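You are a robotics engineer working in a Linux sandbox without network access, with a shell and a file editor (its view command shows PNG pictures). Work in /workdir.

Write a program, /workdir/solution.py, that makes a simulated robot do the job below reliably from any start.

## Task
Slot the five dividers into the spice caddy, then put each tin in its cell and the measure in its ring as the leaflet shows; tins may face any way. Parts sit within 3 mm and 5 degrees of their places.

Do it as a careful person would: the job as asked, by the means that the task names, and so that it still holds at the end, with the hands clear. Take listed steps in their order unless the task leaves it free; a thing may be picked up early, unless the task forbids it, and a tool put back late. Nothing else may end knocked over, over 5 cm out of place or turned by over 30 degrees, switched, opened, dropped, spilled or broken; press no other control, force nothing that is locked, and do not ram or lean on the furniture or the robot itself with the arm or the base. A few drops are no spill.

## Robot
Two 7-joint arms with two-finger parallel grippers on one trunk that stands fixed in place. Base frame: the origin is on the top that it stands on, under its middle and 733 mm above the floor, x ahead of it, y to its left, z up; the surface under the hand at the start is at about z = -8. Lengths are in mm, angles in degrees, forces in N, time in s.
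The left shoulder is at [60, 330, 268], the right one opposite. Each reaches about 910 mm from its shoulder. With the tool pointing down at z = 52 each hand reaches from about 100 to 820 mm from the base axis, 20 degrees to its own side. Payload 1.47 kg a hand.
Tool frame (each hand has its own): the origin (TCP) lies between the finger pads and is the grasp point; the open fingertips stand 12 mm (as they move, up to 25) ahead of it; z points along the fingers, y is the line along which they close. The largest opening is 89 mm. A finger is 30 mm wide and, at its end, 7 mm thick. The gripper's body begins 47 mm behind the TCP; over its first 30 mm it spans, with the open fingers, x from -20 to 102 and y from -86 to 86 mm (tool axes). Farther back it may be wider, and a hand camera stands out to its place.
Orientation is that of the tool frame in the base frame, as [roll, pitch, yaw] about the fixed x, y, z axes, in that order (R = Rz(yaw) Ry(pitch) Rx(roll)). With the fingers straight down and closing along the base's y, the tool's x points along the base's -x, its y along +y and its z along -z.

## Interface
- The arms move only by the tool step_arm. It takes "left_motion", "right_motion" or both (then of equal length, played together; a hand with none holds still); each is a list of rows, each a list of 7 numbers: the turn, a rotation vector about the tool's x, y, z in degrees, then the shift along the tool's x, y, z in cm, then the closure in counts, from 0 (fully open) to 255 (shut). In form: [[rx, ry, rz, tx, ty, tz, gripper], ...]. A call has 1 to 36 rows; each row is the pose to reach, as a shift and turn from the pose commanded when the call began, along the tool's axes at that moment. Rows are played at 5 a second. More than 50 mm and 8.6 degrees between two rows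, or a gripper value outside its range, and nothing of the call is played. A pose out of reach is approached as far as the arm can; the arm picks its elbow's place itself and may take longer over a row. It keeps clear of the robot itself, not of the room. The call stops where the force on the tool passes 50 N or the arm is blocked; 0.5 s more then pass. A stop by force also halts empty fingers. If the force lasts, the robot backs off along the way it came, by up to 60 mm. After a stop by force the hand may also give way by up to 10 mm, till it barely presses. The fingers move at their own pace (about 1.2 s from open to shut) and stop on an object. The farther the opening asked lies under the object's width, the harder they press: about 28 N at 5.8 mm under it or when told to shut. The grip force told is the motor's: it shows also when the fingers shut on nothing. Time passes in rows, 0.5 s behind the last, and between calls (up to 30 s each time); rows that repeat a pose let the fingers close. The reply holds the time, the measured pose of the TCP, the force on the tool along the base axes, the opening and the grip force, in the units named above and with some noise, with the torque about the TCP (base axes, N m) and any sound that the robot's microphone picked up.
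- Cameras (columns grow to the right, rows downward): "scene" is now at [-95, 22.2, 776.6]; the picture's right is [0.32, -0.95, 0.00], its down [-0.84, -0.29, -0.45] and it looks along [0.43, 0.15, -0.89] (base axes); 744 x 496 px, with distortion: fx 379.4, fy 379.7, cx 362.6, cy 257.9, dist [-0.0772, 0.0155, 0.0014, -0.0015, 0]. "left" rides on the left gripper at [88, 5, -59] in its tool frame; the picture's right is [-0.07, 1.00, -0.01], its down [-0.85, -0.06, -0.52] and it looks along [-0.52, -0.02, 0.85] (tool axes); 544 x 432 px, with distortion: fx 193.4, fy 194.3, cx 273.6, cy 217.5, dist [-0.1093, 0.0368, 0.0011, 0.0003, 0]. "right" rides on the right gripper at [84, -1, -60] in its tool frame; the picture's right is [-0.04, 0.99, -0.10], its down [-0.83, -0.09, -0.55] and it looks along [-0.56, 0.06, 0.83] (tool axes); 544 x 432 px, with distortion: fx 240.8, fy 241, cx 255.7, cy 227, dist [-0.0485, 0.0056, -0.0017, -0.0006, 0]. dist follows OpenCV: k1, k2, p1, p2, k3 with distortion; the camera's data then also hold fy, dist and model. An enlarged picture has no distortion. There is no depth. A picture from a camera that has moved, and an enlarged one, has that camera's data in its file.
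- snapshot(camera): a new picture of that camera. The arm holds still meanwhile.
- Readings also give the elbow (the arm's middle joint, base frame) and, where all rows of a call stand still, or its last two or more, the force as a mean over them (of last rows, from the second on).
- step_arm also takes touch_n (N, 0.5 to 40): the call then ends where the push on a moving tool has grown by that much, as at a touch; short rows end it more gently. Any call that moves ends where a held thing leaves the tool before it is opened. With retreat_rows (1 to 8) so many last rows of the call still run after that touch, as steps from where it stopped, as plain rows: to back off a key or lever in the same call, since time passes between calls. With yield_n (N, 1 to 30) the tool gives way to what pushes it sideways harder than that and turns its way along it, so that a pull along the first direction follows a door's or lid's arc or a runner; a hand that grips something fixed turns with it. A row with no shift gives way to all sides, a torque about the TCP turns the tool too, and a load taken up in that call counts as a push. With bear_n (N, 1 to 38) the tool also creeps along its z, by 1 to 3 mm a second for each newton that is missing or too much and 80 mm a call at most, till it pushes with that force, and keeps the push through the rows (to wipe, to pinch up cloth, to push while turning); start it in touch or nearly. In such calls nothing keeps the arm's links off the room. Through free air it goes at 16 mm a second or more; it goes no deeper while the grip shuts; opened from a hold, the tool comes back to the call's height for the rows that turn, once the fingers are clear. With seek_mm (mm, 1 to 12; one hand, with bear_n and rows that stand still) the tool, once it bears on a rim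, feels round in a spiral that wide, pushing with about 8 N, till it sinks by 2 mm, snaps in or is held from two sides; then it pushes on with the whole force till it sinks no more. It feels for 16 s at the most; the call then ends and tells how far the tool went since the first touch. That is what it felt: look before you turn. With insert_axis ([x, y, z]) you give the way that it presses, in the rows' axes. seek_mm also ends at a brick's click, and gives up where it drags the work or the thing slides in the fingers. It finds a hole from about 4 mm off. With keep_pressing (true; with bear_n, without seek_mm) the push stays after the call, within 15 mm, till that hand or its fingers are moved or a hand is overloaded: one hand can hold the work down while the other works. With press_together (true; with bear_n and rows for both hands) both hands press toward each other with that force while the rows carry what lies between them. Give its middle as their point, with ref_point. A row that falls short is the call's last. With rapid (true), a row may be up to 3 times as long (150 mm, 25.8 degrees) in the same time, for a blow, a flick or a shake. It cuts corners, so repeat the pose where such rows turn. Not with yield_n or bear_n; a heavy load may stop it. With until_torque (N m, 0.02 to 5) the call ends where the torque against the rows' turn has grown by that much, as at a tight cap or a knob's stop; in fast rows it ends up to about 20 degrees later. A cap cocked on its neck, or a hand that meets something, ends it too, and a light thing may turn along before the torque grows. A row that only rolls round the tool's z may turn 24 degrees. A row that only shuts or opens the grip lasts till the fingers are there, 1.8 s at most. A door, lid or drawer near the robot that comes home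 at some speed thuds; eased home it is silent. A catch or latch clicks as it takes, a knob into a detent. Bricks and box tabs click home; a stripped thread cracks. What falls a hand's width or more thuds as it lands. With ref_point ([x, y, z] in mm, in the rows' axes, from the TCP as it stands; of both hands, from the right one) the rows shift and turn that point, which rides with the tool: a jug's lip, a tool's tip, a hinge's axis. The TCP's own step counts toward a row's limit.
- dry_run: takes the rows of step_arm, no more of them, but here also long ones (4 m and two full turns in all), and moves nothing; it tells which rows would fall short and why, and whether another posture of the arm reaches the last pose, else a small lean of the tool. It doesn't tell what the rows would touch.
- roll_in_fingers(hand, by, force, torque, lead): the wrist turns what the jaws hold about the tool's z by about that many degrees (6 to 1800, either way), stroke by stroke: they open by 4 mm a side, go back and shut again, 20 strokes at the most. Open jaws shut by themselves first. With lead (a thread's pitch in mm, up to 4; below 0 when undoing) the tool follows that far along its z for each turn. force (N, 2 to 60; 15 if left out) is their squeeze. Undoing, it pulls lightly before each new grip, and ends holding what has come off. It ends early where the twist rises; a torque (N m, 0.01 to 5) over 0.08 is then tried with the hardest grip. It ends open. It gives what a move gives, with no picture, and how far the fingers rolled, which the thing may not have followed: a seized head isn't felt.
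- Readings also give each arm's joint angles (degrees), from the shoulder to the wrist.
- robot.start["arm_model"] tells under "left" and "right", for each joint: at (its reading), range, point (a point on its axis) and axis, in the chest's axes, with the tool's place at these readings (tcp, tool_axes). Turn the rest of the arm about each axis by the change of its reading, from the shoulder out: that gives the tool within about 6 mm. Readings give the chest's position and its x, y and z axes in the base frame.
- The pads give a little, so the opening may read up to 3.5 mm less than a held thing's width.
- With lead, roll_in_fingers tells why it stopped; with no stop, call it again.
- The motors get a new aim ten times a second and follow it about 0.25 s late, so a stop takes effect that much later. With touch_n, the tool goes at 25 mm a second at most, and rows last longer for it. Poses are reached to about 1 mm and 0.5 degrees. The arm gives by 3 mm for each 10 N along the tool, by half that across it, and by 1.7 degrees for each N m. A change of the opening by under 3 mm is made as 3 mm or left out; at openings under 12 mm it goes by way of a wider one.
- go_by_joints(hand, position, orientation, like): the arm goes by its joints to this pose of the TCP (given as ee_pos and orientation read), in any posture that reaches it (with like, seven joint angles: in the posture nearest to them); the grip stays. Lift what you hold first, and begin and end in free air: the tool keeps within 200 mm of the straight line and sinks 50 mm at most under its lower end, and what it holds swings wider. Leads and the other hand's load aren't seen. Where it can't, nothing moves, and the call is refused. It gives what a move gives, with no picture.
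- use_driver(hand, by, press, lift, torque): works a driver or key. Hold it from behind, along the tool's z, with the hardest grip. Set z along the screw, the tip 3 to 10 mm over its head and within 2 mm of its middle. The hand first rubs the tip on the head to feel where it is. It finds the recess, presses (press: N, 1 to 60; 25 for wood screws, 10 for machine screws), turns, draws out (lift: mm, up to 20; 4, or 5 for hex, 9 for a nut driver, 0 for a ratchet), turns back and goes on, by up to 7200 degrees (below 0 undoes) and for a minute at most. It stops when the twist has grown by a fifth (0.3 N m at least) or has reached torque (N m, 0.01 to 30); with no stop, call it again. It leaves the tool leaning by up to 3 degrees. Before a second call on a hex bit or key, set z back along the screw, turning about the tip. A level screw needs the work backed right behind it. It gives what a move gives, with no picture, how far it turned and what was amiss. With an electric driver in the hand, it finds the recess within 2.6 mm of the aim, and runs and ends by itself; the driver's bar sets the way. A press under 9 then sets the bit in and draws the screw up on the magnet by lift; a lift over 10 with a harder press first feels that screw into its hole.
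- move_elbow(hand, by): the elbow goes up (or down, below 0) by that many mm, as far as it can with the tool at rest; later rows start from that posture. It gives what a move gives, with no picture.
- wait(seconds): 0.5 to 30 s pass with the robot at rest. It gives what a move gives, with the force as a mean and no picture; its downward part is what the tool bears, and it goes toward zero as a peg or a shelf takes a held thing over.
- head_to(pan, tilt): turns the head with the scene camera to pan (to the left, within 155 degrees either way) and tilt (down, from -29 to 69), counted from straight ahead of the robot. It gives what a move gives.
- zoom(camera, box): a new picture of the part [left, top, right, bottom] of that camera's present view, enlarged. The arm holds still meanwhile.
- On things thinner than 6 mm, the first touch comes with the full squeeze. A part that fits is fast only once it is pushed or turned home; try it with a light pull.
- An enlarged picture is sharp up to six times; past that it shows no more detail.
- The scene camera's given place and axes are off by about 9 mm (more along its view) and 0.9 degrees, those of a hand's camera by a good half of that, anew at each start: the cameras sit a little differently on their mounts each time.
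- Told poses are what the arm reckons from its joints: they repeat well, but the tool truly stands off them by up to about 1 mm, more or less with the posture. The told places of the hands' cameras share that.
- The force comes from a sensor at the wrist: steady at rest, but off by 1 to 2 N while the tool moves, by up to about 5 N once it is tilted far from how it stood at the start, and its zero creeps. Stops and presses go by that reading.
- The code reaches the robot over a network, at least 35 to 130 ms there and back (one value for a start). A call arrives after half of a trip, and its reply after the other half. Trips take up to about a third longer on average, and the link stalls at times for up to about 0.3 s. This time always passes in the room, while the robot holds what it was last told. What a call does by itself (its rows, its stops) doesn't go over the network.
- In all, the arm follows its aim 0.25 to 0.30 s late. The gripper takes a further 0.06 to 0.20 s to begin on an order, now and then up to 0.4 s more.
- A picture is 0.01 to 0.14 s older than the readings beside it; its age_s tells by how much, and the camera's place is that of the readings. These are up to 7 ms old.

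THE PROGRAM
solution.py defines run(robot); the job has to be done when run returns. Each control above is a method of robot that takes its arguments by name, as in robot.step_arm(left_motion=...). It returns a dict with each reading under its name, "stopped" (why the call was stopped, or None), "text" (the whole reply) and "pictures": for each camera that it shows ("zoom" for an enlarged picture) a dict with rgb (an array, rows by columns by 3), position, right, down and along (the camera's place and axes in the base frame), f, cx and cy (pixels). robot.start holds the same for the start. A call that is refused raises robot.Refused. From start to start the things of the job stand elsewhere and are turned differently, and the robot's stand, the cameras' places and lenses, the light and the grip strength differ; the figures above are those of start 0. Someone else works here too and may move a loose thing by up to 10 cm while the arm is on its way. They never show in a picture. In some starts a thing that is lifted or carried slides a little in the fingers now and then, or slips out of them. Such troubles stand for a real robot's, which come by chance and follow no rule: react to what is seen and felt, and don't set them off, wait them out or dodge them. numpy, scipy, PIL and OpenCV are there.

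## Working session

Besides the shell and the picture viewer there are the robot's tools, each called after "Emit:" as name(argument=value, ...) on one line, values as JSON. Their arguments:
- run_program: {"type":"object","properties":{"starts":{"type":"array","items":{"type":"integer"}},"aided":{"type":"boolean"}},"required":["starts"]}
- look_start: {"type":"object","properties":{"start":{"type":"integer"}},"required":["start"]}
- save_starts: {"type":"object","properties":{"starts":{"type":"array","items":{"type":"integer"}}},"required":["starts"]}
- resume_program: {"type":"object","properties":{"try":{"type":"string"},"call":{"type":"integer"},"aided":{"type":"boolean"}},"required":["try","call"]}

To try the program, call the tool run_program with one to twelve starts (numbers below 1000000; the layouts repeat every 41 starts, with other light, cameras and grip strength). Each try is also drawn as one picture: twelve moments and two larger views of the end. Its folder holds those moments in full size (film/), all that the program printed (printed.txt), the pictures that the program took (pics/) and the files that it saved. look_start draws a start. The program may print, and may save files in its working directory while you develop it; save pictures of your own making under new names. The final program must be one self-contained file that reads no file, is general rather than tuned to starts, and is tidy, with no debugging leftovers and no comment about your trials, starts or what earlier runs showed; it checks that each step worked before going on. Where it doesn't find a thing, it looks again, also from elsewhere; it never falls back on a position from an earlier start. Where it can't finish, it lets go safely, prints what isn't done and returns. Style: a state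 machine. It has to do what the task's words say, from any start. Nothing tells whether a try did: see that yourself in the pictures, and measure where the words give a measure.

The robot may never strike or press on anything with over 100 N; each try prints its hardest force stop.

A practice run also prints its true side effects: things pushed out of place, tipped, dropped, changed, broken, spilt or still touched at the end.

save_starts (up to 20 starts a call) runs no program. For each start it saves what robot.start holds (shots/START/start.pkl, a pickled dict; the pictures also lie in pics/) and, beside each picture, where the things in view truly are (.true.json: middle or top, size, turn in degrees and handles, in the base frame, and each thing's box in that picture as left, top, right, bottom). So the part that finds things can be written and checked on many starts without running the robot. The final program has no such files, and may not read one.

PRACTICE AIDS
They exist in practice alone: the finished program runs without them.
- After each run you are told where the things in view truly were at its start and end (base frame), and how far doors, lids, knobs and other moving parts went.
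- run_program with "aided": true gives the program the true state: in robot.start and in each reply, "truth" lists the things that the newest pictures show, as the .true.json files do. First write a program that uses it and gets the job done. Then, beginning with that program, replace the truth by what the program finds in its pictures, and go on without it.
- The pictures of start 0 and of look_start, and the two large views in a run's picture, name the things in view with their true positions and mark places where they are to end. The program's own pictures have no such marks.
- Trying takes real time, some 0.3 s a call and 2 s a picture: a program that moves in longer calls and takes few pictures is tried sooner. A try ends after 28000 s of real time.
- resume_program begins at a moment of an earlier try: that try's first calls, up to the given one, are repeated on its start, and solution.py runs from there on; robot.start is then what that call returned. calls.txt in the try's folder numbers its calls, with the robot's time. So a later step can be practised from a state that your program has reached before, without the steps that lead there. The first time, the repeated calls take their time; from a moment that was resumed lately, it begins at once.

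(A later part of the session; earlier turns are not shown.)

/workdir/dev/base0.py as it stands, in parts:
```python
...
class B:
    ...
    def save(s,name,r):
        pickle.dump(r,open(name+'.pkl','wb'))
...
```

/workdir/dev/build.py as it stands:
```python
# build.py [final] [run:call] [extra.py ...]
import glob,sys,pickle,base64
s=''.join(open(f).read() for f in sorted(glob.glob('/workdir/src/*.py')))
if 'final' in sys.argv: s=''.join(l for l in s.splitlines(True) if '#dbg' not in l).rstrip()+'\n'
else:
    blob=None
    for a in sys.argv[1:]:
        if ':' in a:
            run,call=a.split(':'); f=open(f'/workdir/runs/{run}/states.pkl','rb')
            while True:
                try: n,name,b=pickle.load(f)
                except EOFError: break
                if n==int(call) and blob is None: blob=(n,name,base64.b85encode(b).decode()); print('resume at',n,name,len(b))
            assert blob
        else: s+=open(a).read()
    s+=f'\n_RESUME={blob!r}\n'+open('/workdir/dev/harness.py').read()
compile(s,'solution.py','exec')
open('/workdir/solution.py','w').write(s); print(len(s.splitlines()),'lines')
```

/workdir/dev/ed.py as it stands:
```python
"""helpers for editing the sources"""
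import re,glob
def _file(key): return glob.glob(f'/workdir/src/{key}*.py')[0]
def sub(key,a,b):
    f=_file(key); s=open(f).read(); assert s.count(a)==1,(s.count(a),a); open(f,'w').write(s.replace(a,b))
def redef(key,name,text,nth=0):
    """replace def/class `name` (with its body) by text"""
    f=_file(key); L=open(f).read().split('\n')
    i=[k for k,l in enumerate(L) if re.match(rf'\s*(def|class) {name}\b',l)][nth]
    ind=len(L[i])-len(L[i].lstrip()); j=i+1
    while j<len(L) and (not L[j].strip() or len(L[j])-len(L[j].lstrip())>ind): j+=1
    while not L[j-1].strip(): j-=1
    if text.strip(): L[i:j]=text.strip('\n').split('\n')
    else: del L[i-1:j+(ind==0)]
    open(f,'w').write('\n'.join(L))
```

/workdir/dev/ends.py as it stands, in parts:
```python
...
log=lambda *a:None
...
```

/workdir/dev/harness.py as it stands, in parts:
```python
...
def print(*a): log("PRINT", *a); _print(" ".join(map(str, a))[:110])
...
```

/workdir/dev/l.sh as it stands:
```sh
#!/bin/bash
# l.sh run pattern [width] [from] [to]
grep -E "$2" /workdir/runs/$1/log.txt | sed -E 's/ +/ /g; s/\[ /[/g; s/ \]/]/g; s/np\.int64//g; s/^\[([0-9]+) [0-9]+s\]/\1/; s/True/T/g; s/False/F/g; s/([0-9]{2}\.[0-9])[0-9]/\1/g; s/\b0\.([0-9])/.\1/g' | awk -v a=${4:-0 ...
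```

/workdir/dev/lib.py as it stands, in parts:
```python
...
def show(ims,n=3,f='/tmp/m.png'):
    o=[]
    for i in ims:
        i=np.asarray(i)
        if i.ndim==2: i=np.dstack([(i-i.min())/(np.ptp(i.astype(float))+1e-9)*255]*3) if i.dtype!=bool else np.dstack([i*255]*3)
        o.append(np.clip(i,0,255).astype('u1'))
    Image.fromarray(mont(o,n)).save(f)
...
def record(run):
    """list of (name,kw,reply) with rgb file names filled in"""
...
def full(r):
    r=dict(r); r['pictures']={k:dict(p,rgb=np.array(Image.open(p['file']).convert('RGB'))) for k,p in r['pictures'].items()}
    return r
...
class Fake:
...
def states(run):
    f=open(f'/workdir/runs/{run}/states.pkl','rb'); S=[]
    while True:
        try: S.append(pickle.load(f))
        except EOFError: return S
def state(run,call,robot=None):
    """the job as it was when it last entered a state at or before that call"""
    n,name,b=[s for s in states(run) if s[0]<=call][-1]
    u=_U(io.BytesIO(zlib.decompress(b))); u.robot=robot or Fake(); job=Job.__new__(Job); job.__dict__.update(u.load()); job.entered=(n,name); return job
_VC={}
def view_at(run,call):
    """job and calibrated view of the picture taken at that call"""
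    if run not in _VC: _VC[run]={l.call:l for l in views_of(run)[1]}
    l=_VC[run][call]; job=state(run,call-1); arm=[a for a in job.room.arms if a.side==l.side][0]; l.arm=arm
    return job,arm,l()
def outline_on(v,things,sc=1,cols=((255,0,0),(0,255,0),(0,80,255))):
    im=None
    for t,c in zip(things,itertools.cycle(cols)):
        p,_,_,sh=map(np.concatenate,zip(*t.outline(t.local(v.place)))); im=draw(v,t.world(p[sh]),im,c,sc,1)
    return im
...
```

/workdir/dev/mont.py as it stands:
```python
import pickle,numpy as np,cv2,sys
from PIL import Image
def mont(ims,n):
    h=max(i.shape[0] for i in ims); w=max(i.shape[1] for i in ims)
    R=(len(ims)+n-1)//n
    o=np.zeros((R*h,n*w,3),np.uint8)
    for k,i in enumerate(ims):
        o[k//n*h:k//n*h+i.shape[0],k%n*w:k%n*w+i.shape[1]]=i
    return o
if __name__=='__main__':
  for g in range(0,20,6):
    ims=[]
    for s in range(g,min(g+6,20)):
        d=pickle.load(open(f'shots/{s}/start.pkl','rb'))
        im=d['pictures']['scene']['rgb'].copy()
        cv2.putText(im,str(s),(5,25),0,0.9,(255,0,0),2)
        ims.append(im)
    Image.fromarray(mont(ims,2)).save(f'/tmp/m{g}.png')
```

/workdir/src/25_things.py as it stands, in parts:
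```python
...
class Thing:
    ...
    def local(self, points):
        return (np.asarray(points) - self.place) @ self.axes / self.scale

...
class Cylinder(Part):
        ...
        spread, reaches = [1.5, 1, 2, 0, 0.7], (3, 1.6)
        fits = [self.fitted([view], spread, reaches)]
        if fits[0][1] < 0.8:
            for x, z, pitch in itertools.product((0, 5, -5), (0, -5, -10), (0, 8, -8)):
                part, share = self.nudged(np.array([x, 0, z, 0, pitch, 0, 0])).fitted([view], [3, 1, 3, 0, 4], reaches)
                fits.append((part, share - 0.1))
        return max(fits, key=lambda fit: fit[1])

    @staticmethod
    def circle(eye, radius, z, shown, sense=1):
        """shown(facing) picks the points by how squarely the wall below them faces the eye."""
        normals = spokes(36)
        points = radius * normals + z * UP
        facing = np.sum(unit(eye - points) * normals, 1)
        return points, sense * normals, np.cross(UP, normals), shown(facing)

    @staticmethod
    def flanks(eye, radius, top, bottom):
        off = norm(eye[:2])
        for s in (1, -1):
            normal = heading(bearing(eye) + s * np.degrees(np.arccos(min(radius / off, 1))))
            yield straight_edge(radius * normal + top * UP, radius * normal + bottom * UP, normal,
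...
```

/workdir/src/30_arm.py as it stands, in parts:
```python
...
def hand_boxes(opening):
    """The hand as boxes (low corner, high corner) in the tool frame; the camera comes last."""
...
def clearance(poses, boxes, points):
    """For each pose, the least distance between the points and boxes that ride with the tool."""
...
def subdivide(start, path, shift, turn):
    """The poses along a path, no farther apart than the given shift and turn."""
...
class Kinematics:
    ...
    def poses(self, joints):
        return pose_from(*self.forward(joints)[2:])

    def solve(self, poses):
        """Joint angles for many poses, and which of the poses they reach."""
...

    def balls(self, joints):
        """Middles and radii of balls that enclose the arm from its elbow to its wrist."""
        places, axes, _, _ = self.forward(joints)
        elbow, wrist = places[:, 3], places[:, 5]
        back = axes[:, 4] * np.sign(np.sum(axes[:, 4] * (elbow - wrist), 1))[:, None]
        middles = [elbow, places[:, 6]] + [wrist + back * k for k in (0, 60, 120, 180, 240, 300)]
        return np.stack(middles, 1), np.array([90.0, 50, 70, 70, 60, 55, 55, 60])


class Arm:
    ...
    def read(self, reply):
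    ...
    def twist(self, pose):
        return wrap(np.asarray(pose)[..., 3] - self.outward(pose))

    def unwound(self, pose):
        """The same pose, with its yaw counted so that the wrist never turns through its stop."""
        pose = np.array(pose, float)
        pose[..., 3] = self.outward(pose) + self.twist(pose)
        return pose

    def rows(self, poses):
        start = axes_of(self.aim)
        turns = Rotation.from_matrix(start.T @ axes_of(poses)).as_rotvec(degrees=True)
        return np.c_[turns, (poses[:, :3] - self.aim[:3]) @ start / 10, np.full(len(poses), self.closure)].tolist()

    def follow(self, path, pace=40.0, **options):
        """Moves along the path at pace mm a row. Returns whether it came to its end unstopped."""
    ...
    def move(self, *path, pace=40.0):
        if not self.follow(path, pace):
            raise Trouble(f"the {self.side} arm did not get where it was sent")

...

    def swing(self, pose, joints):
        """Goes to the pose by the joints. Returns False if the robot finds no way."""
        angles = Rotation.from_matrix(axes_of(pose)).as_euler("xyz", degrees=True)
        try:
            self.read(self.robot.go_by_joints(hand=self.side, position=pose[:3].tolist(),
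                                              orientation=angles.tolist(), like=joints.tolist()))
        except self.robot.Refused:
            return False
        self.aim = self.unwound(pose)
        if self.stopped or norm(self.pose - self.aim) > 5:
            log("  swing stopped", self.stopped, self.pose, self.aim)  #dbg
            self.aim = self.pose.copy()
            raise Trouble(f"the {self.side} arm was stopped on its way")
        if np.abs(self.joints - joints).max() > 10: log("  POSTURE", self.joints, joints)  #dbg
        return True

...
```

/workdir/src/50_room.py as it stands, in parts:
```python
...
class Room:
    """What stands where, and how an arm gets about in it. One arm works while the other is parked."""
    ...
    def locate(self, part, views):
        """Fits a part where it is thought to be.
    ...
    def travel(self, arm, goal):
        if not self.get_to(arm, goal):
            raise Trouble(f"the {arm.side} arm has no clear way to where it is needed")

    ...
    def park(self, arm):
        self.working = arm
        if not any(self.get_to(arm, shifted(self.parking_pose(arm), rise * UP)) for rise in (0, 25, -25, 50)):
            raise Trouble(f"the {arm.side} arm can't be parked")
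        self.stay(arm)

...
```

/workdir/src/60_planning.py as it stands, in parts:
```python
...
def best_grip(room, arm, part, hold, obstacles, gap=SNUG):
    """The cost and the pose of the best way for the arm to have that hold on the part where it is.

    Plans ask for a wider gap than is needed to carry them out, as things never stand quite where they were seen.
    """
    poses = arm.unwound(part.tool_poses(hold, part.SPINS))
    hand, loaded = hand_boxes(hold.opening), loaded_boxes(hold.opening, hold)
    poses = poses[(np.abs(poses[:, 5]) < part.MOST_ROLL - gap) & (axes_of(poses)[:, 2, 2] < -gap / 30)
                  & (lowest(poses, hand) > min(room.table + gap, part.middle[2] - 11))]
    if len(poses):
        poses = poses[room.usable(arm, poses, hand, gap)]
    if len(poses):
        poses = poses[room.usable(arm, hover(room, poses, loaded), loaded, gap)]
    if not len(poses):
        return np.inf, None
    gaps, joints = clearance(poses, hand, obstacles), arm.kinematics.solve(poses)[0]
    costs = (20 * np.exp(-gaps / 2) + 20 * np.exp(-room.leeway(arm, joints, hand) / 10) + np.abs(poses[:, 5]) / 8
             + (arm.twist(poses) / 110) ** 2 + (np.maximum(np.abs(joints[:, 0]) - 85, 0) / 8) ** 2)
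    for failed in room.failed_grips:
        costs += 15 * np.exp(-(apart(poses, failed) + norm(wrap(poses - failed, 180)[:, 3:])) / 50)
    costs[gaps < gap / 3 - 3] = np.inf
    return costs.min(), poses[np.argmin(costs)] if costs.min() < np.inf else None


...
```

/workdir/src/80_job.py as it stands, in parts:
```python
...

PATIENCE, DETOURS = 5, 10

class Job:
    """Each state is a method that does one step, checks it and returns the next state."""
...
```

Emit:
run_program(starts=[123,124,126,136,140,158])

```text
start 123: the program ran to its end; ended at 1064 s after 744 calls; force stops 0; side effects: none; picture: runs/042_start123/film.png
truly, at the start (base frame, mm): bamboo spice caddy middle [326.0, 167.0, 12.0], turned -16.0 degrees; long caddy divider middle [313.0, 608.0, 11.0], turned -177.0 degrees; long caddy divider middle [316.0, 561.0, 11.0], turned -177.0 degrees; short caddy divider middle [333.0, 515.0, 11.0], turned -164.0 degrees; short caddy divider middle [322.0, 467.0, 11.0], turned -177.0 degrees; short caddy divider middle [324.0, 420.0, 11.0], turned -177.0 degrees; caraway tin middle [318.0, -80.0, 26.0], turned 67.0 degrees; cayenne tin middle [306.0, -257.0, 26.0], turned 86.0 degrees; cinnamon tin middle [497.0, -124.0, 26.0], turned 53.0 degrees; fennel tin middle [392.0, -146.0, 26.0], turned 141.0 degrees; garlic tin middle [500.0, -220.0, 26.0], turned 54.0 degrees; juniper tin middle [252.0, -150.0, 26.0], turned -114.0 degrees; nigella tin middle [196.0, -242.0, 22.0], turned 167.0 degrees; oregano tin middle [324.0, -168.0, 26.0], turned -100.0 degrees; paprika tin middle [136.0, -80.0, 22.0], turned 69.0 degrees; poppy tin middle [475.0, -32.0, 26.0], turned -156.0 degrees
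truly, at the end (base frame, mm): bamboo spice caddy middle [326.0, 167.0, 12.0], turned -16.0 degrees; long caddy divider middle [316.0, 202.0, 17.0], turned 163.0 degrees; long caddy divider middle [298.0, 142.0, 17.0], turned 163.0 degrees; short caddy divider middle [306.0, 172.0, 17.0], turned 73.0 degrees; short caddy divider middle [247.0, 190.0, 17.0], turned 73.0 degrees; short caddy divider middle [367.0, 154.0, 17.0], turned 74.0 degrees; caraway tin middle [235.0, 260.0, 32.0], turned 36.0 degrees; cayenne tin middle [294.0, 241.0, 32.0], turned 129.0 degrees; cinnamon tin middle [355.0, 224.0, 32.0], turned 82.0 degrees; fennel tin middle [415.0, 206.0, 32.0], turned 154.0 degrees; garlic tin middle [217.0, 200.0, 32.0], turned 68.0 degrees; juniper tin middle [276.0, 182.0, 32.0], turned -131.0 degrees; nigella tin middle [336.0, 164.0, 32.0], turned -112.0 degrees; oregano tin middle [397.0, 146.0, 32.0], turned -79.0 degrees; paprika tin middle [198.0, 140.0, 32.0], turned 22.0 degrees; poppy tin middle [259.0, 122.0, 32.0], turned 173.0 degrees
The caddy is complete.

start 124: the program ran to its end; ended at 1031 s after 757 calls; force stops 0; side effects: none; picture: runs/042_start124/film.png
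truly, at the start (base frame, mm): bamboo spice caddy middle [310.0, 263.0, 17.0], turned 153.0 degrees; long caddy divider middle [490.0, 679.0, 16.0], turned 165.0 degrees; long caddy divider middle [491.0, 613.0, 16.0], turned 167.0 degrees; short caddy divider middle [466.0, 589.0, 16.0], turned 165.0 degrees; short caddy divider middle [453.0, 544.0, 16.0], turned 165.0 degrees; short caddy divider middle [429.0, 518.0, 16.0], turned 165.0 degrees; caraway tin middle [411.0, -61.0, 31.0], turned 108.0 degrees; cayenne tin middle [330.0, -142.0, 31.0], turned 58.0 degrees; cinnamon tin middle [355.0, 7.0, 31.0], turned -178.0 degrees; fennel tin middle [108.0, 98.0, 27.0], turned 179.0 degrees; garlic tin middle [393.0, -169.0, 31.0], turned -153.0 degrees; juniper tin middle [292.0, 41.0, 31.0], turned -150.0 degrees; nigella tin middle [49.0, -106.0, 27.0], turned 150.0 degrees; oregano tin middle [339.0, -57.0, 31.0], turned -37.0 degrees; paprika tin middle [430.0, 1.0, 31.0], turned -10.0 degrees; poppy tin middle [240.0, -47.0, 31.0], turned -57.0 degrees
truly, at the end (base frame, mm): bamboo spice caddy middle [310.0, 263.0, 17.0], turned 153.0 degrees; long caddy divider middle [342.0, 282.0, 22.0], turned 153.0 degrees; long caddy divider middle [314.0, 226.0, 22.0], turned 153.0 degrees; short caddy divider middle [383.0, 226.0, 22.0], turned -117.0 degrees; short caddy divider middle [273.0, 283.0, 22.0], turned -117.0 degrees; short caddy divider middle [328.0, 254.0, 22.0], turned -117.0 degrees; caraway tin middle [384.0, 155.0, 37.0], turned 171.0 degrees; cayenne tin middle [328.0, 185.0, 37.0], turned 54.0 degrees; cinnamon tin middle [271.0, 214.0, 37.0], turned -161.0 degrees; fennel tin middle [216.0, 241.0, 37.0], turned -148.0 degrees; garlic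 tin middle [412.0, 211.0, 37.0], turned -121.0 degrees; juniper tin middle [356.0, 240.0, 37.0], turned -80.0 degrees; nigella tin middle [300.0, 269.0, 37.0], turned -176.0 degrees; oregano tin middle [244.0, 297.0, 37.0], turned -56.0 degrees; paprika tin middle [440.0, 267.0, 37.0], turned 60.0 degrees; poppy tin middle [384.0, 296.0, 37.0], turned 28.0 degrees
The caddy is complete.

start 126: the program ran to its end; ended at 1088 s after 780 calls; force stops 0; side effects: none; picture: runs/042_start126/film.png
truly, at the start (base frame, mm): bamboo spice caddy middle [320.0, 39.0, 12.0], turned 152.0 degrees; long caddy divider middle [274.0, 436.0, 11.0], turned 177.0 degrees; long caddy divider middle [288.0, 374.0, 11.0], turned -177.0 degrees; short caddy divider middle [277.0, 346.0, 11.0], turned -175.0 degrees; short caddy divider middle [313.0, 308.0, 11.0], turned -165.0 degrees; short caddy divider middle [311.0, 270.0, 11.0], turned -170.0 degrees; caraway tin middle [395.0, -409.0, 25.0], turned 25.0 degrees; cayenne tin middle [291.0, -257.0, 25.0], turned 135.0 degrees; cinnamon tin middle [512.0, -178.0, 25.0], turned -20.0 degrees; fennel tin middle [380.0, -210.0, 25.0], turned 9.0 degrees; garlic tin middle [454.0, -272.0, 25.0], turned -142.0 degrees; juniper tin middle [179.0, -241.0, 20.0], turned -175.0 degrees; nigella tin middle [460.0, -375.0, 25.0], turned -151.0 degrees; oregano tin middle [325.0, -387.0, 25.0], turned -145.0 degrees; paprika tin middle [448.0, -213.0, 25.0], turned -132.0 degrees; poppy tin middle [546.0, -320.0, 25.0], turned -167.0 degrees
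truly, at the end (base frame, mm): bamboo spice caddy middle [321.0, 39.0, 12.0], turned 152.0 degrees; long caddy divider middle [323.0, 6.0, 17.0], turned 152.0 degrees; long caddy divider middle [350.0, 56.0, 17.0], turned 152.0 degrees; short caddy divider middle [287.0, 57.0, 17.0], turned 62.0 degrees; short caddy divider middle [387.0, 4.0, 17.0], turned -118.0 degrees; short caddy divider middle [337.0, 31.0, 17.0], turned -118.0 degrees; caraway tin middle [385.0, -59.0, 30.0], turned 79.0 degrees; cayenne tin middle [336.0, -34.0, 30.0], turned 152.0 degrees; cinnamon tin middle [286.0, -6.0, 30.0], turned -63.0 degrees; fennel tin middle [234.0, 21.0, 30.0], turned 125.0 degrees; garlic tin middle [412.0, -10.0, 30.0], turned -163.0 degrees; juniper tin middle [360.0, 18.0, 30.0], turned -106.0 degrees; nigella tin middle [312.0, 44.0, 30.0], turned -127.0 degrees; oregano tin middle [262.0, 71.0, 30.0], turned -16.0 degrees; paprika tin middle [439.0, 41.0, 30.0], turned -100.0 degrees; poppy tin middle [389.0, 67.0, 30.0], turned -31.0 degrees
The caddy is complete.

start 136: the program ran to its end; ended at 1079 s after 787 calls; force stops 0; side effects: none; picture: runs/042_start136/film.png
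truly, at the start (base frame, mm): bamboo spice caddy middle [275.0, 112.0, 12.0], turned -171.0 degrees; long caddy divider middle [302.0, 549.0, 11.0], turned 179.0 degrees; long caddy divider middle [302.0, 506.0, 11.0], turned 179.0 degrees; short caddy divider middle [301.0, 462.0, 11.0], turned 179.0 degrees; short caddy divider middle [304.0, 425.0, 11.0], turned -176.0 degrees; short caddy divider middle [292.0, 392.0, 11.0], turned -175.0 degrees; caraway tin middle [195.0, -361.0, 33.0], turned 49.0 degrees; cayenne tin middle [302.0, -296.0, 25.0], turned -95.0 degrees; cinnamon tin middle [430.0, -144.0, 25.0], turned -141.0 degrees; fennel tin middle [216.0, -127.0, 25.0], turned -49.0 degrees; garlic tin middle [299.0, -153.0, 25.0], turned 59.0 degrees; juniper tin middle [40.0, -219.0, 21.0], turned 45.0 degrees; nigella tin middle [382.0, -211.0, 25.0], turned 72.0 degrees; oregano tin middle [460.0, -312.0, 25.0], turned 77.0 degrees; paprika tin middle [228.0, -234.0, 25.0], turned -97.0 degrees; poppy tin middle [312.0, -217.0, 25.0], turned -11.0 degrees
truly, at the end (base frame, mm): bamboo spice caddy middle [276.0, 112.0, 12.0], turned -171.0 degrees; long caddy divider middle [290.0, 143.0, 17.0], turned -171.0 degrees; long caddy divider middle [299.0, 86.0, 17.0], turned -171.0 degrees; short caddy divider middle [353.0, 123.0, 17.0], turned 99.0 degrees; short caddy divider middle [295.0, 114.0, 17.0], turned 99.0 degrees; short caddy divider middle [237.0, 105.0, 17.0], turned 99.0 degrees; caraway tin middle [390.0, 71.0, 31.0], turned 140.0 degrees; cayenne tin middle [333.0, 62.0, 31.0], turned -49.0 degrees; cinnamon tin middle [275.0, 52.0, 31.0], turned -117.0 degrees; fennel tin middle [218.0, 44.0, 31.0], turned -2.0 degrees;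 garlic tin middle [427.0, -35.0, 21.0], turned 150.0 degrees; juniper tin middle [40.0, -219.0, 21.0], turned 45.0 degrees; nigella tin middle [382.0, -211.0, 25.0], turned 72.0 degrees; oregano tin middle [460.0, -312.0, 25.0], turned 77.0 degrees; paprika tin middle [228.0, -234.0, 25.0], turned -97.0 degrees; poppy tin middle [312.0, -217.0, 25.0], turned -11.0 degrees
Giving up: the left hand can't get a view of the caddy.
Not done: tin 1 of row 2, tin 2 of row 2, tin 3 of row 2, tin 4 of row 2, tin 1 of row 3, tin 2 of row 3, tin

start 140: the program ran to its end; ended at 1248 s after 859 calls; force stops 0; side effects: none; picture: runs/042_start140/film.png
truly, at the start (base frame, mm): bamboo spice caddy middle [545.0, -24.0, -162.0], turned 95.0 degrees; long caddy divider middle [644.0, -464.0, -163.0], turned 4.0 degrees; long caddy divider middle [637.0, -416.0, -163.0], turned 9.0 degrees; short caddy divider middle [638.0, -372.0, -163.0], turned 9.0 degrees; short caddy divider middle [653.0, -329.0, -163.0], turned 0.0 degrees; short caddy divider middle [631.0, -292.0, -163.0], turned 4.0 degrees; caraway tin middle [503.0, 388.0, -150.0], turned 157.0 degrees; cayenne tin middle [428.0, 391.0, -150.0], turned 76.0 degrees; cinnamon tin middle [629.0, 307.0, -150.0], turned -77.0 degrees; fennel tin middle [796.0, 238.0, -154.0], turned -135.0 degrees; garlic tin middle [669.0, 393.0, -150.0], turned -146.0 degrees; juniper tin middle [437.0, 284.0, -150.0], turned 35.0 degrees; nigella tin middle [583.0, 237.0, -150.0], turned -19.0 degrees; oregano tin middle [491.0, 304.0, -150.0], turned 176.0 degrees; paprika tin middle [525.0, 232.0, -150.0], turned -13.0 degrees; poppy tin middle [457.0, 232.0, -150.0], turned -27.0 degrees
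truly, at the end (base frame, mm): bamboo spice caddy middle [546.0, -23.0, -162.0], turned 95.0 degrees; long caddy divider middle [576.0, -40.0, -157.0], turned 95.0 degrees; long caddy divider middle [519.0, -44.0, -157.0], turned 95.0 degrees; short caddy divider middle [552.0, -99.0, -157.0], turned 5.0 degrees; short caddy divider middle [542.0, 15.0, -157.0], turned 5.0 degrees; short caddy divider middle [548.0, -41.0, -157.0], turned 5.0 degrees; caraway tin middle [497.0, -133.0, -144.0], turned 98.0 degrees; cayenne tin middle [493.0, -75.0, -144.0], turned 13.0 degrees; cinnamon tin middle [488.0, -18.0, -144.0], turned -129.0 degrees; fennel tin middle [483.0, 39.0, -144.0], turned -176.0 degrees; garlic tin middle [553.0, -127.0, -144.0], turned -158.0 degrees; juniper tin middle [549.0, -70.0, -144.0], turned -73.0 degrees; nigella tin middle [545.0, -13.0, -144.0], turned -52.0 degrees; oregano tin middle [540.0, 44.0, -144.0], turned 135.0 degrees; paprika tin middle [611.0, -124.0, -144.0], turned -23.0 degrees; poppy tin middle [607.0, -66.0, -144.0], turned -52.0 degrees
The caddy is complete.

start 158: the program ran to its end; ended at 1224 s after 889 calls; force stops 0; side effects: none; picture: runs/042_start158/film.png
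truly, at the start (base frame, mm): bamboo spice caddy middle [603.0, -86.0, -157.0], turned -4.0 degrees; long caddy divider middle [504.0, -505.0, -158.0], turned -4.0 degrees; long caddy divider middle [504.0, -443.0, -158.0], turned 7.0 degrees; short caddy divider middle [496.0, -398.0, -158.0], turned -4.0 degrees; short caddy divider middle [499.0, -352.0, -158.0], turned -4.0 degrees; short caddy divider middle [489.0, -299.0, -158.0], turned -22.0 degrees; caraway tin middle [620.0, 173.0, -144.0], turned -126.0 degrees; cayenne tin middle [725.0, 344.0, -148.0], turned 38.0 degrees; cinnamon tin middle [412.0, 181.0, -144.0], turned 65.0 degrees; fennel tin middle [772.0, 200.0, -148.0], turned -152.0 degrees; garlic tin middle [555.0, 358.0, -144.0], turned -157.0 degrees; juniper tin middle [484.0, 201.0, -144.0], turned -95.0 degrees; nigella tin middle [635.0, 313.0, -144.0], turned -172.0 degrees; oregano tin middle [552.0, 219.0, -144.0], turned -15.0 degrees; paprika tin middle [427.0, 260.0, -144.0], turned -106.0 degrees; poppy tin middle [489.0, 380.0, -144.0], turned -55.0 degrees
truly, at the end (base frame, mm): bamboo spice caddy middle [603.0, -85.0, -157.0], turned -4.0 degrees; long caddy divider middle [585.0, -53.0, -152.0], turned -4.0 degrees; long caddy divider middle [581.0, -115.0, -152.0], turned -4.0 degrees; short caddy divider middle [583.0, -84.0, -152.0], turned 86.0 degrees; short caddy divider middle [645.0, -87.0, -152.0], turned 86.0 degrees; short caddy divider middle [522.0, -80.0, -152.0], turned 86.0 degrees; caraway tin middle [494.0, -17.0, -137.0], turned -145.0 degrees; cayenne tin middle [557.0, -20.0, -137.0], turned 4.0 degrees; cinnamon tin middle [619.0, -24.0, -137.0], turned 52.0 degrees; fennel tin middle [681.0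, -28.0, -137.0], turned -171.0 degrees; garlic tin middle [490.0, -79.0, -137.0], turned 140.0 degrees; juniper tin middle [552.0, -82.0, -137.0], turned -129.0 degrees; nigella tin middle [615.0, -87.0, -137.0], turned 139.0 degrees; oregano tin middle [677.0, -90.0, -137.0], turned -64.0 degrees; paprika tin middle [486.0, -141.0, -137.0], turned -148.0 degrees; poppy tin middle [549.0, -144.0, -137.0], turned -111.0 degrees
The caddy is complete.
```

```bash
cd /workdir && for s in 123 124 126 136 140 158; do echo "== $s"; dev/l.sh 042_start$s "TROUBLE" 120; done; n=$(dev/l.sh 042_start136 TROUBLE | head -1 | cut -d' ' -f1); dev/l.sh 042_start136 "TROUBLE|PLAN|put back|close|  caddy|scanned|second|NO ROUTE|in hand|stopped|grip|found" 140 $((n-16)) | head -50
```

```text
== 123
== 124
== 126
423 TROUBLE the tin is not where it was
== 136
457 TROUBLE the left arm was stopped on its way
515 TROUBLE the tin is not where it was
551 TROUBLE the left hand can't get a view of the caddy
553 TROUBLE the left hand can't get a view of the caddy
555 TROUBLE the left hand can't get a view of the caddy
557 TROUBLE the left hand can't get a view of the caddy
== 140
674 TROUBLE the left arm did not get where it was sent
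== 158
121 TROUBLE the leaflet can't be read
446 caddy [-.02 .37 -.04] .0 77 (0,)
447 PLAN tin tin 1 of row 2 left .84 T [298.8 -153.5 59. -67.5 0. -0.] [380.5 127.2 65.3 -51.1 0. -0.]
451 close [-.61 .6 .48] .0 .83
454 grip 42.5 43.1 [-.15 .38 .14 0. 0. -.1] [.3 .2 .5]
457 swing stopped stopped (left hand): the held thing left the tool; the commanded pose is now the measured one [363.7 45.9 174.9 -58.8 12.1
457 TROUBLE the left arm was stopped on its way
462 caddy [-.85 -1.19 1.] .04 134 (12,)
472 found tin [462.2 -289.1 49.3] 21.1 .67 F
472 found tin [399.4 -284.4 51.5] 19.6 .51 T
472 found tin [440.1 -228.7 45.1] 14.1 .56 F
472 found tin [428.6 -34.5 15.4] 88.5 .73 T
472 scanned [363.7 45.9 -4.35] 3 [0, 0, 7, 1]
480 second look tin [428.3 -34.8 15.3] 88.8 .82 T
480 PLAN tin spot left 28.2 F [430.3 -36.9 32.9 -174.2 -1.14 -7.43] [296.7 -151.4 37.7 -45. 0. -0.]
490 close [-1.4 .18 -1.12] 91.3 .79
493 grip 42.5 43.1 [.02 .1 .27 .04 .02 -.17] [.1 0. .6]
498 in hand [-.17 .09 -1.35] [-0. .54 0.] .87 42.5 [-.4 -.2 -.3]
507 PLAN tin spot left 18.1 F [277.2 -129.5 32.6 -37.8 43.5 -10.3] [227.7 -128.4 57.0 -7.5 -46. -0.]
515 close [-4.4 .38 -.59] 86.8 .29
515 TROUBLE the tin is not where it was
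520 caddy [.04 .03 -.42] .02 134 (12,)
530 found tin [295.2 -150.1 19.0] 88.4 .81 T
530 scanned [284.6 -121.9 -4.75] 3 [0, 0, 7, 1]
536 second look tin [295.8 -150.4 19.7] 88.8 .84 T
536 PLAN tin spot left 19.1 F [274.6 -127.5 32.9 -37.1 42.3 -10.2] [227.7 -128.4 57.0 -7.5 -46. -0.]
546 close [1.19 1.01 .49] 89.5 .83
549 grip 42.9 43.1 [-.28 -.23 .41 .32 -.16 -.33] [0. .3 .8]
551 REFUSED go_by_joints it found no way there; nothing moved
551 NO ROUTE [272.4 -128.9 134.6 -44.3 43.5 -.07] [137.6 54.9 167.2 -7.5 5. 0.]
551 REFUSED go_by_joints it found no way there; nothing moved
551 NO ROUTE [272.4 -128.9 134.6 -44.3 43.5 -.07] [139.6 14.7 167.2 22.5 5. 0.]
551 REFUSED go_by_joints it found no way there; nothing moved
551 NO ROUTE [272.4 -128.9 134.6 -44.3 43.5 -.07] [156.0 90.7 167.2 -37.5 5. 0.]
551 REFUSED go_by_joints it found no way there; nothing moved
551 NO ROUTE [272.4 -128.9 134.6 -44.3 43.5 -.07] [119.0 90.3 167.2 -7.5 5. 0.]
551 REFUSED go_by_joints it found no way there; nothing moved
551 NO ROUTE [272.4 -128.9 134.6 -44.3 43.5 -.07] [156.3 19.5 167.2 -7.5 5. 0.]
551 REFUSED go_by_joints it found no way there; nothing moved
551 NO ROUTE [272.4 -128.9 134.6 -44.3 43.5 -.07] [137.6 54.9 217.2 -7.5 5. 0.]
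551 REFUSED go_by_joints it found no way there; nothing moved
551 NO ROUTE [272.4 -128.9 134.6 -44.3 43.5 -.07] [198.8 -27.2 149.3 -7.5 20. 0.]
551 REFUSED go_by_joints it found no way there; nothing moved
551 NO ROUTE [272.4 -128.9 134.6 -44.3 43.5 -.07] [203.1 115.5 167.2 -77.5 5. 0.]
551 TROUBLE the left hand can't get a view of the caddy
553 REFUSED go_by_joints it found no way there; nothing moved
553 NO ROUTE [272.4 -128.9 134.6 -44.3 43.5 -.07] [271.6 145.0 297.2 -42.4 5. 0.]
553 REFUSED go_by_joints it found no way there; nothing moved
553 NO ROUTE [272.4 -128.9 134.6 -44.3 43.5 -.07] [313.0 145.3 279.3 -72.4 20. 0.]
553 REFUSED go_by_joints it found no way there; nothing moved
553 NO ROUTE [272.4 -128.9 134.6 -44.3 43.5 -.07] [240.4 93.8 279.3 27.5 20. 0.]
```

```bash
cd /workdir && cat > /tmp/a.py <<'E'
exec(open('/workdir/dev/lib.py').read())
ok=[]
for run in ['033_start52','033_start87','033_start88','041_start93','041_start98','041_start118','037_start77','042_start136','042_start123','042_start124','042_start126']:
    R=record(run); r=Fake(); r.start=full(R[0][2]); room=Room(r); A={a.side:a for a in room.arms}; post=np.concatenate(room.stand[2:]); last=None
    def lee(a,j):
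        m,rad=a.kinematics.balls(j[None]); g=cKDTree(post).query(m[0])[0]-rad; i=g.argmin()
        return round(g[i]),int(i),m[0,i].round().astype(int).tolist(),round(clearance(a.kinematics.poses(j[None]),hand_boxes(a.opening),post)[0])
    for name,kw,rep in R[1:]:
        if name=='go_by_joints':
            a=A[kw['hand']]; j=np.array(kw['like'])
            if isinstance(rep,str):
                if last!=lee(a,a.joints) or run!='042_start136': print(run,a.side,'from',lee(a,a.joints),'to',lee(a,j))
                last=lee(a,a.joints)
            else: ok+=[(lee(a,j),'to',a.side),(lee(a,a.joints),'from',a.side)]
        if isinstance(rep,dict) and 'left_ee_pos' in rep:
            for a in room.arms: a.read(rep)
for o in sorted(ok)[:14]: print(o)
E
python3 /tmp/a.py; python3 - <<'E'
from PIL import Image
import glob
f=sorted(glob.glob('/workdir/runs/042_start136/film/*'))[-1]; Image.open(f).save('/tmp/m.png')
E
```

```text
033_start52 right from (98, 4, [176, -24, 574], 40) to (41, 3, [130, 10, 546], 40)
033_start52 right from (98, 4, [176, -24, 574], 40) to (25, 2, [114, -13, 463], 40)
033_start87 right from (39, 3, [129, 11, 444], 40) to (34, 3, [124, 3, 537], 40)
033_start88 right from (132, 0, [163, -187, 508], 40) to (76, 4, [150, -42, 569], 40)
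033_start88 right from (132, 0, [163, -187, 508], 40) to (85, 5, [153, -47, 579], 40)
033_start88 right from (132, 0, [163, -187, 508], 40) to (43, 3, [131, -22, 551], 40)
033_start88 right from (130, 5, [184, -95, 575], 40) to (52, 3, [132, -56, 498], 40)
041_start93 right from (98, 4, [176, -31, 586], 40) to (40, 3, [130, 4, 561], 40)
041_start93 right from (98, 4, [176, -31, 586], 40) to (25, 2, [113, -17, 480], 40)
041_start98 left from (77, 2, [98, 145, 410], 40) to (235, 3, [199, 266, 424], 40)
041_start98 left from (58, 2, [104, 113, 516], 40) to (240, 3, [190, 280, 426], 40)
041_start98 left from (58, 2, [104, 113, 516], 40) to (229, 3, [186, 270, 449], 40)
041_start98 left from (58, 2, [104, 113, 516], 40) to (227, 0, [-35, 357, 549], 40)
042_start136 left from (-6, 3, [83, 14, 326], 40) to (66, 1, [125, 57, 316], 40)
042_start123 right from (109, 4, [184, -43, 557], 40) to (30, 2, [119, -8, 470], 40)
042_start123 right from (109, 4, [184, -43, 557], 40) to (48, 3, [137, 13, 552], 40)
042_start124 right from (107, 6, [157, -98, 591], 40) to (56, 3, [146, -1, 549], 40)
042_start124 right from (107, 6, [157, -98, 591], 40) to (30, 3, [114, -39, 547], 40)
((-6, 3, [83, 14, 326], 40), 'from', 'left')
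((18, 3, [103, 32, 400], 40), 'to', 'right')
((21, 0, [110, -78, 419], 40), 'from', 'right')
((21, 2, [106, -36, 411], 40), 'from', 'right')
((21, 4, [101, -2, 421], 40), 'from', 'right')
((22, 2, [107, -35, 411], 40), 'to', 'right')
((23, 0, [112, -78, 418], 40), 'to', 'right')
((26, 0, [11, 153, 502], 40), 'from', 'left')
((26, 0, [113, -82, 424], 40), 'from', 'right')
((28, 0, [27, 150, 503], 40), 'to', 'left')
((28, 0, [114, -83, 425], 40), 'to', 'right')
((29, 0, [122, -71, 402], 40), 'from', 'right')
((29, 3, [112, -41, 448], 40), 'from', 'right')
((30, 3, [113, -41, 448], 40), 'to', 'right')
```

View /tmp/m.png

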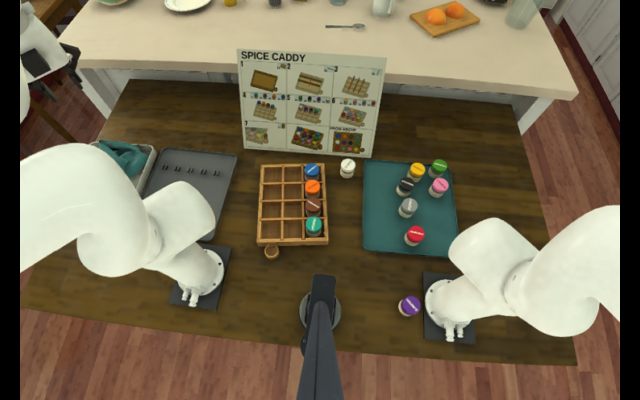

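```bash
cd /workdir && cat > /tmp/inj.py <<'E'
def probe(self):
    room = self.room; L, R = room.arms
    def test(arm, goal):
        goal = arm.unwound(np.array(goal, float)); j = arm.kinematics.solve([goal])[0][0]
        P = subdivide(arm.aim, arm.unwound(arm.kinematics.poses(np.linspace(arm.joints, j, 6)[1:])), 45, 8)[:36]
        r = self.robot.dry_run(**{f"{arm.side}_motion": arm.rows(P)})
        log("DRY", arm.side, goal, len(P), [k for k in r if "left" not in k and "right" not in k], r["text"][:420])
        return P, j
    log("J", L.joints, L.kinematics.solve([L.aim])[0])
    for g in ([137.6, 54.9, 167.2, -7.5, 5, 0], [271.6, 145, 297.2, -42.4, 5, 0]): P, j = test(L, g)
    log("follow", L.follow(P), L.joints, j)
    room.travel(L, np.array([173.9, 119.0, 164.2, 35.4, 20., 0.]))
    for g in ([274.2, 175.5, 149.7, -114.8, 20., 0.], [149.4, 209.1, 148.2, 5.14, -37.5, 0.]):
        P, j = test(L, g); log("swing", L.swing(np.array(g), j), L.joints, j)
        room.travel(L, np.array([173.9, 119.0, 164.2, 35.4, 20., 0.]))
    room.park(L)
    room.travel(R, np.array([260, 100, 283, 110, 5, 0.]))
    for g in ([140, 151, 283, 149, 5, 0], [192, 153, 291, 143, 5, 0], [163, 147, 276, 41, 5, 0]):
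        P, j = test(R, g); log("swing", R.swing(np.array(g, float), j), R.joints, j)
        room.travel(R, np.array([260, 100, 283, 110, 5, 0.]))
Job.carry = probe
probe.__name__ = "carry"
E
python3 dev/build.py /tmp/inj.py 042_start136:551
```

```text
resume at 551 carry 115238
2539 lines
```

Emit:
resume_program(try="042_start136", call=551)

```text
start 136: the program ran to its end; ended at 866 s after 18 calls; force stops 0; side effects: sc garlic is still touched; picture: runs/043_start136/film.png
truly, at the start (base frame, mm): bamboo spice caddy middle [275.0, 112.0, 12.0], turned -171.0 degrees; long caddy divider middle [302.0, 549.0, 11.0], turned 179.0 degrees; long caddy divider middle [302.0, 506.0, 11.0], turned 179.0 degrees; short caddy divider middle [301.0, 462.0, 11.0], turned 179.0 degrees; short caddy divider middle [304.0, 425.0, 11.0], turned -176.0 degrees; short caddy divider middle [292.0, 392.0, 11.0], turned -175.0 degrees; caraway tin middle [195.0, -361.0, 33.0], turned 49.0 degrees; cayenne tin middle [302.0, -296.0, 25.0], turned -95.0 degrees; cinnamon tin middle [430.0, -144.0, 25.0], turned -141.0 degrees; fennel tin middle [216.0, -127.0, 25.0], turned -49.0 degrees; garlic tin middle [299.0, -153.0, 25.0], turned 59.0 degrees; juniper tin middle [40.0, -219.0, 21.0], turned 45.0 degrees; nigella tin middle [382.0, -211.0, 25.0], turned 72.0 degrees; oregano tin middle [460.0, -312.0, 25.0], turned 77.0 degrees; paprika tin middle [228.0, -234.0, 25.0], turned -97.0 degrees; poppy tin middle [312.0, -217.0, 25.0], turned -11.0 degrees
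truly, at the end (base frame, mm): bamboo spice caddy middle [276.0, 112.0, 12.0], turned -171.0 degrees; long caddy divider middle [290.0, 143.0, 17.0], turned -171.0 degrees; long caddy divider middle [299.0, 86.0, 17.0], turned -171.0 degrees; short caddy divider middle [353.0, 123.0, 17.0], turned 99.0 degrees; short caddy divider middle [295.0, 114.0, 17.0], turned 99.0 degrees; short caddy divider middle [237.0, 105.0, 17.0], turned 99.0 degrees; caraway tin middle [390.0, 71.0, 31.0], turned 140.0 degrees; cayenne tin middle [333.0, 62.0, 31.0], turned -49.0 degrees; cinnamon tin middle [275.0, 52.0, 31.0], turned -117.0 degrees; fennel tin middle [218.0, 44.0, 31.0], turned -2.0 degrees; garlic tin middle [343.0, 613.0, 351.0], turned -41.0 degrees; juniper tin middle [40.0, -219.0, 21.0], turned 45.0 degrees; nigella tin middle [382.0, -211.0, 25.0], turned 72.0 degrees; oregano tin middle [460.0, -312.0, 25.0], turned 77.0 degrees; paprika tin middle [228.0, -234.0, 25.0], turned -97.0 degrees; poppy tin middle [312.0, -217.0, 25.0], turned -11.0 degrees
Not done: tin 1 of row 2, tin 2 of row 2, tin 3 of row 2, tin 4 of row 2, tin 1 of row 3, tin 2 of row 3, tin
```

```bash
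cd /workdir && dev/l.sh 043_start136 "." 600
```

```text
551 carry 
551 J [93.4 13.5 -8.2 139.3 74.1 -26.5 -38.9] [[63.3 3.97 -.06 137.2 -103.9 13.2 118.2]]
552 DRY left [137.6 54.9 167.2 -7.5 5. 0.] 22 ['stopped', 'text', 'every row is in reach', 'pictures'] every row is in reach
553 DRY left [271.6 145. 297.2 -42.4 5. 0.] 15 ['stopped', 'text', 'every row is in reach', 'pictures'] every row is in reach
554 follow T [64.9 -46.7 -16.6 143. -13.3 77.7 12.5] [41.1 -44.2 -0. 143.4 .11 75.7 -1.32]
556 DRY left [274.2 175.5 149.7 -114.8 20. 0.] 32 ['stopped', 'text', 'every row is in reach', 'pictures'] every row is in reach
556 REFUSED go_by_joints it found no way there; nothing moved
556 swing F [74.2 -38.5 3.7 161.3 -17.8 65.8 121.] [21.1 -36.6 -.05 163.7 24.0 56.6 -107.7]
557 DRY left [149.4 209.1 148.2 5.14 -37.5 0.] 19 ['stopped', 'text', 'every row is in reach', 'pictures'] every row is in reach
557 REFUSED go_by_joints it found no way there; nothing moved
557 swing F [74.2 -38.5 3.7 161.3 -17.8 65.8 121.] [24.7 -32.9 -.08 162.1 17.6 84.7 22.8]
562 DRY right [140. 151. 283. 149. 5. 0.] 5 ['stopped', 'text', 'pictures'] right hand would fall short: row 4, 5 (row 4: the arm would meet the other arm; short by 21.0 mm and 6.0 degrees; no clear posture reaches the last pose from here; it does with the tool turned by [15.0, 26.0, .0] degrees about the base axes)
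562 REFUSED go_by_joints it found no way there; nothing moved
562 swing F [58.9 -3.8 4.3 113. 4.1 67.2 -48.1] [78.4 .39 -0. 107.9 5.02 70.0 -72.1]
563 DRY right [192. 153. 291. 143. 5. 0.] 5 ['stopped', 'text', 'pictures'] right hand would fall short: row 5 (row 5: the arm would meet the other arm; short by 6.0 mm and 2.0 degrees; no clear posture reaches the last pose from here; it does with the tool turned by [-2.0, 15.0, 1.0] degrees about the base axes)
563 REFUSED go_by_joints it found no way there; nothing moved
563 swing F [58.9 -3.8 4.3 113. 4.1 67.2 -48.1] [72.6 2.78 -0. 103.8 4.96 71.7 -71.8]
564 DRY right [163. 147. 276. 41. 5. 0.] 10 ['stopped', 'text', 'pictures'] right hand would fall short: row 10 (row 10: the arm would meet the other arm; short by 11.0 mm and 6.0 degrees; no clear posture reaches the last pose from here; it does with the tool turned by [11.0, 10.0, 1.0] degrees about the base axes)
564 REFUSED go_by_joints it found no way there; nothing moved
564 swing F [58.9 -3.8 4.3 113. 4.1 67.2 -48.1] [79.1 -1.09 0. 111.2 -3.38 65.9 39.4]
564 PRINT Not done: tin 1 of row 2, tin 2 of row 2, tin 3 of row 2, tin 4 of row 2, tin 1 of row 3, tin 2 of row 3, tin 3 of row 3, tin 4 of row 3, measure
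564 real 19.9 cpu .16
```

```bash
cd /workdir && cat > /tmp/e.py <<'E'
exec(open('/workdir/dev/ed.py').read())
sub('30','''        except self.robot.Refused:
            return False
''','''        except self.robot.Refused:
            return self.trace(np.r_[self.kinematics.poses(np.linspace(self.joints, joints, 10)[1:-1]), [pose]])
''')
sub('30','''    def swing(self, pose, joints):
        """Goes to the pose by the joints. Returns False if the robot finds no way."""''','''    def trace(self, path):
        """Moves along the path if all of it is in reach. Returns whether it is."""
        in_reach = "every row is in reach" in self.robot.dry_run(**{f"{self.side}_motion": self.rows(path)})["text"]
        log("  trace", in_reach)  #dbg
        if in_reach:
            self.move(*path)
        return in_reach

    def swing(self, pose, joints):
        """Goes to the pose by the joints, or else the same way by rows. Returns False if the robot can do neither."""''')
sub('60','''             + (arm.twist(poses) / 110) ** 2 + (np.maximum(np.abs(joints[:, 0]) - 85, 0) / 8) ** 2)''','''             + (arm.twist(poses) / 110) ** 2 + arm.kinematics.strain(joints))''')
sub('30','''    def balls(self, joints):''','''    @staticmethod
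    def strain(joints):
        """A cost for postures that are swung far round, or whose wrist is so straight that it may flip."""
        return (np.maximum(np.abs(joints[:, 0]) - 85, 0) / 8) ** 2 + 6 * np.exp(-(joints[:, 5] / 18) ** 2)

    def balls(self, joints):''')
sub('80','PATIENCE, DETOURS = 5, 10','PATIENCE, DETOURS = 8, 12')
E
python3 /tmp/e.py; cat > /tmp/a.py <<'E'
exec(open('/workdir/dev/lib.py').read())
run='042_start136'; view_at(run,515); C=[c for c in _VC[run] if 507<c<=515]; V=[view_at(run,c)[2] for c in C]; job=state(run,514); e=job.transfer.part
p,s=job.room.locate(e,V); t=state(run,537).transfer.part; q,s2=job.room.locate(t,V); print(s,s2,e.local(q.place),e.local(q.middle))
show([outline_on(v,[e,q]) for v in V],2)
E
python3 /tmp/a.py; dev/l.sh 042_start158 "." 150 98 126; sed -n '/^def read_plan/,/^def match/p' src/40_finding.py
```

```text
0.2857142857142857 0.8027210884353742 [1.14 1.29 4.25] [  1.68   0.99 -23.75]
103 plan .08 .52 (90, 72)
109 plan .08 .53 (136, 62)
115 plan .09 .47 (52, 57)
121 plan .08 .45 (72, 51)
121 TROUBLE the leaflet can't be read
121 recover 
123 find_work 
def read_plan(view, leaflet):
    """The colours of the lids in the leaflet's picture from above, in the order of the caddy's cells.

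    Returns None unless each of them is seen.
    """
    patch = leaflet.sheet((125, 50), (85, 65), 0.68)
    scores = cv2.dilate(circle_scores([view], patch), np.ones((3, 3)))
    flip = np.array([1, -1])

    def grid(size):
        each = [slide(scores, *(cell[:2] * flip * size)) for cell in Caddy.CELLS]
        _, score, _, middle = cv2.minMaxLoc((np.mean(each, 0) + np.min(each, 0)) / 2)
        return score, size, middle

    score, size, middle = max(map(grid, np.arange(0.44, 0.56, 0.005)))
    log("plan", score, size, middle)  #dbg
    if score < 0.62:
        return None

    def colour(spot):
        disc = middle + (spot + np.r_[6 * spokes(8), 12 * spokes(16)])[:, :2] * flip * size
        return np.median(view.sample(patch.at(*disc.T))[0], 0)

    colours, seen = view.sample(patch.points)
    paper = np.percentile(colours[seen], 85, 0)
    sense = min((1, -1), key=lambda s: colour(s * Caddy.RING).sum())
    return np.array([colour(sense * cell) for cell in Caddy.CELLS]) * 255 / paper


def match_colours(tins, seats):
```

View /tmp/m.png

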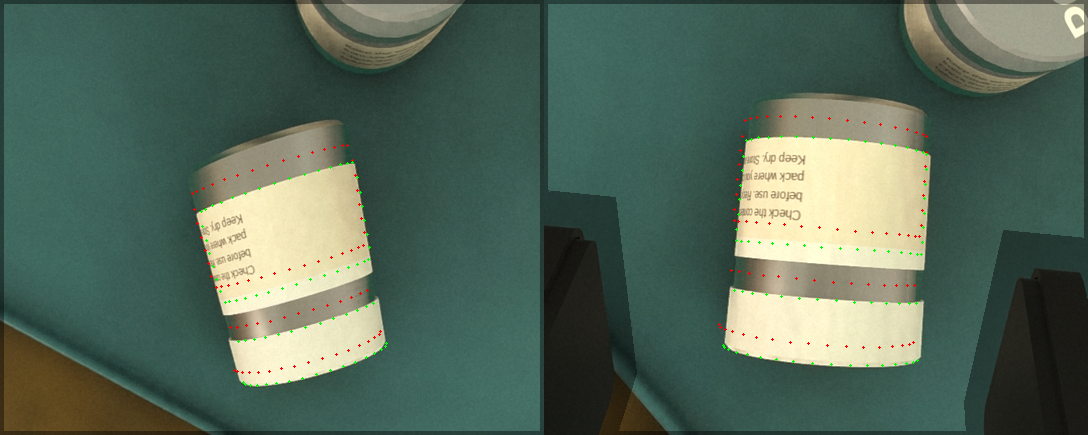

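```bash
cd /workdir && sed -n '/^def find_leaflet/,/^def circle/p' src/40_finding.py | head -30; cat > /tmp/a.py <<'E'
exec(open('/workdir/dev/lib.py').read())
run='042_start158'; S=[(n,name) for n,name,_ in states(run)][:9]; print(S)
a=state(run,100).room; b=state(run,260).room
print(a.leaflet.place,a.leaflet.yaw,b.leaflet.place,b.leaflet.yaw,a.caddy.place)
n=[n for n,name in S if name=='calibrate'][0]; view_at(run,103); V=[_VC[run][c]() for c in _VC[run] if c<=n]
show([outline_on(v,[a.leaflet,b.leaflet]) for v in V],3)
E
python3 /tmp/a.py
```

```text
def find_leaflet(views, caddy, table):
    """The pale sheet with the two dark pictures in its lowest row that faces the caddy."""
    pattern = np.zeros((24, 48), np.float32)
    pattern[:22, 3:45] = 1
    pattern[14:21, 20:28] = pattern[15:21, 33:41] = 0
    pattern = blur(pattern, 1.0)

    def match(yaw, distance):
        leaflet = Leaflet(at_height(caddy.place, table) + distance * heading(yaw + 90), turn_by(UP * yaw), 1.0)
        patch, facing = leaflet.sheet((0, 95), (520, 120), 10), [v for v in views if leaflet.faces(v)]
        if not facing:
            return -1.0, yaw, distance, None
        image = blend(facing, patch.points, paleness)[0][:24]
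        _, score, _, (column, _) = cv2.minMaxLoc(cv2.matchTemplate(image, pattern, cv2.TM_CCOEFF_NORMED))
        return score, yaw, distance, leaflet.put(patch.at(column + 23.5, 21.5), leaflet.axes)

    best = max(match(yaw, distance) for yaw in range(0, 360, 10) for distance in range(110, 400, 20))
    best = max(match(best[1] + a, best[2] + b) for a in range(-8, 9, 2) for b in range(-20, 21, 5))
    log("leaflet", best[:3])  #dbg
    return best[3] if best[0] > 0.5 else None


def edge_directions(colours):
    """The directions of colour steps, with their angles doubled so that opposite ones add up."""
    tones = blur(log_colour(colours), 0.7)
    steps = np.gradient(tones, axis=1) + 1j * np.gradient(tones, axis=0)
    field = np.sum(steps * steps, -1) / (np.sum(np.abs(steps) ** 2, -1) + 0.004)
    return np.dstack([field.real, field.imag])


[(0, 'stand_ready'), (4, 'find_work'), (23, 'calibrate'), (86, 'read_leaflet'), (121, 'recover'), (123, 'find_work'), (144, 'calibrate'), (207, 'read_leaflet'), (211, 'search')]
[ 875.96   90.66 -164.07] -106.28386133124872 [ 340.89  -42.3  -170.66] 87.76745635118837 [ 582.48  -84.54 -137.51]
```

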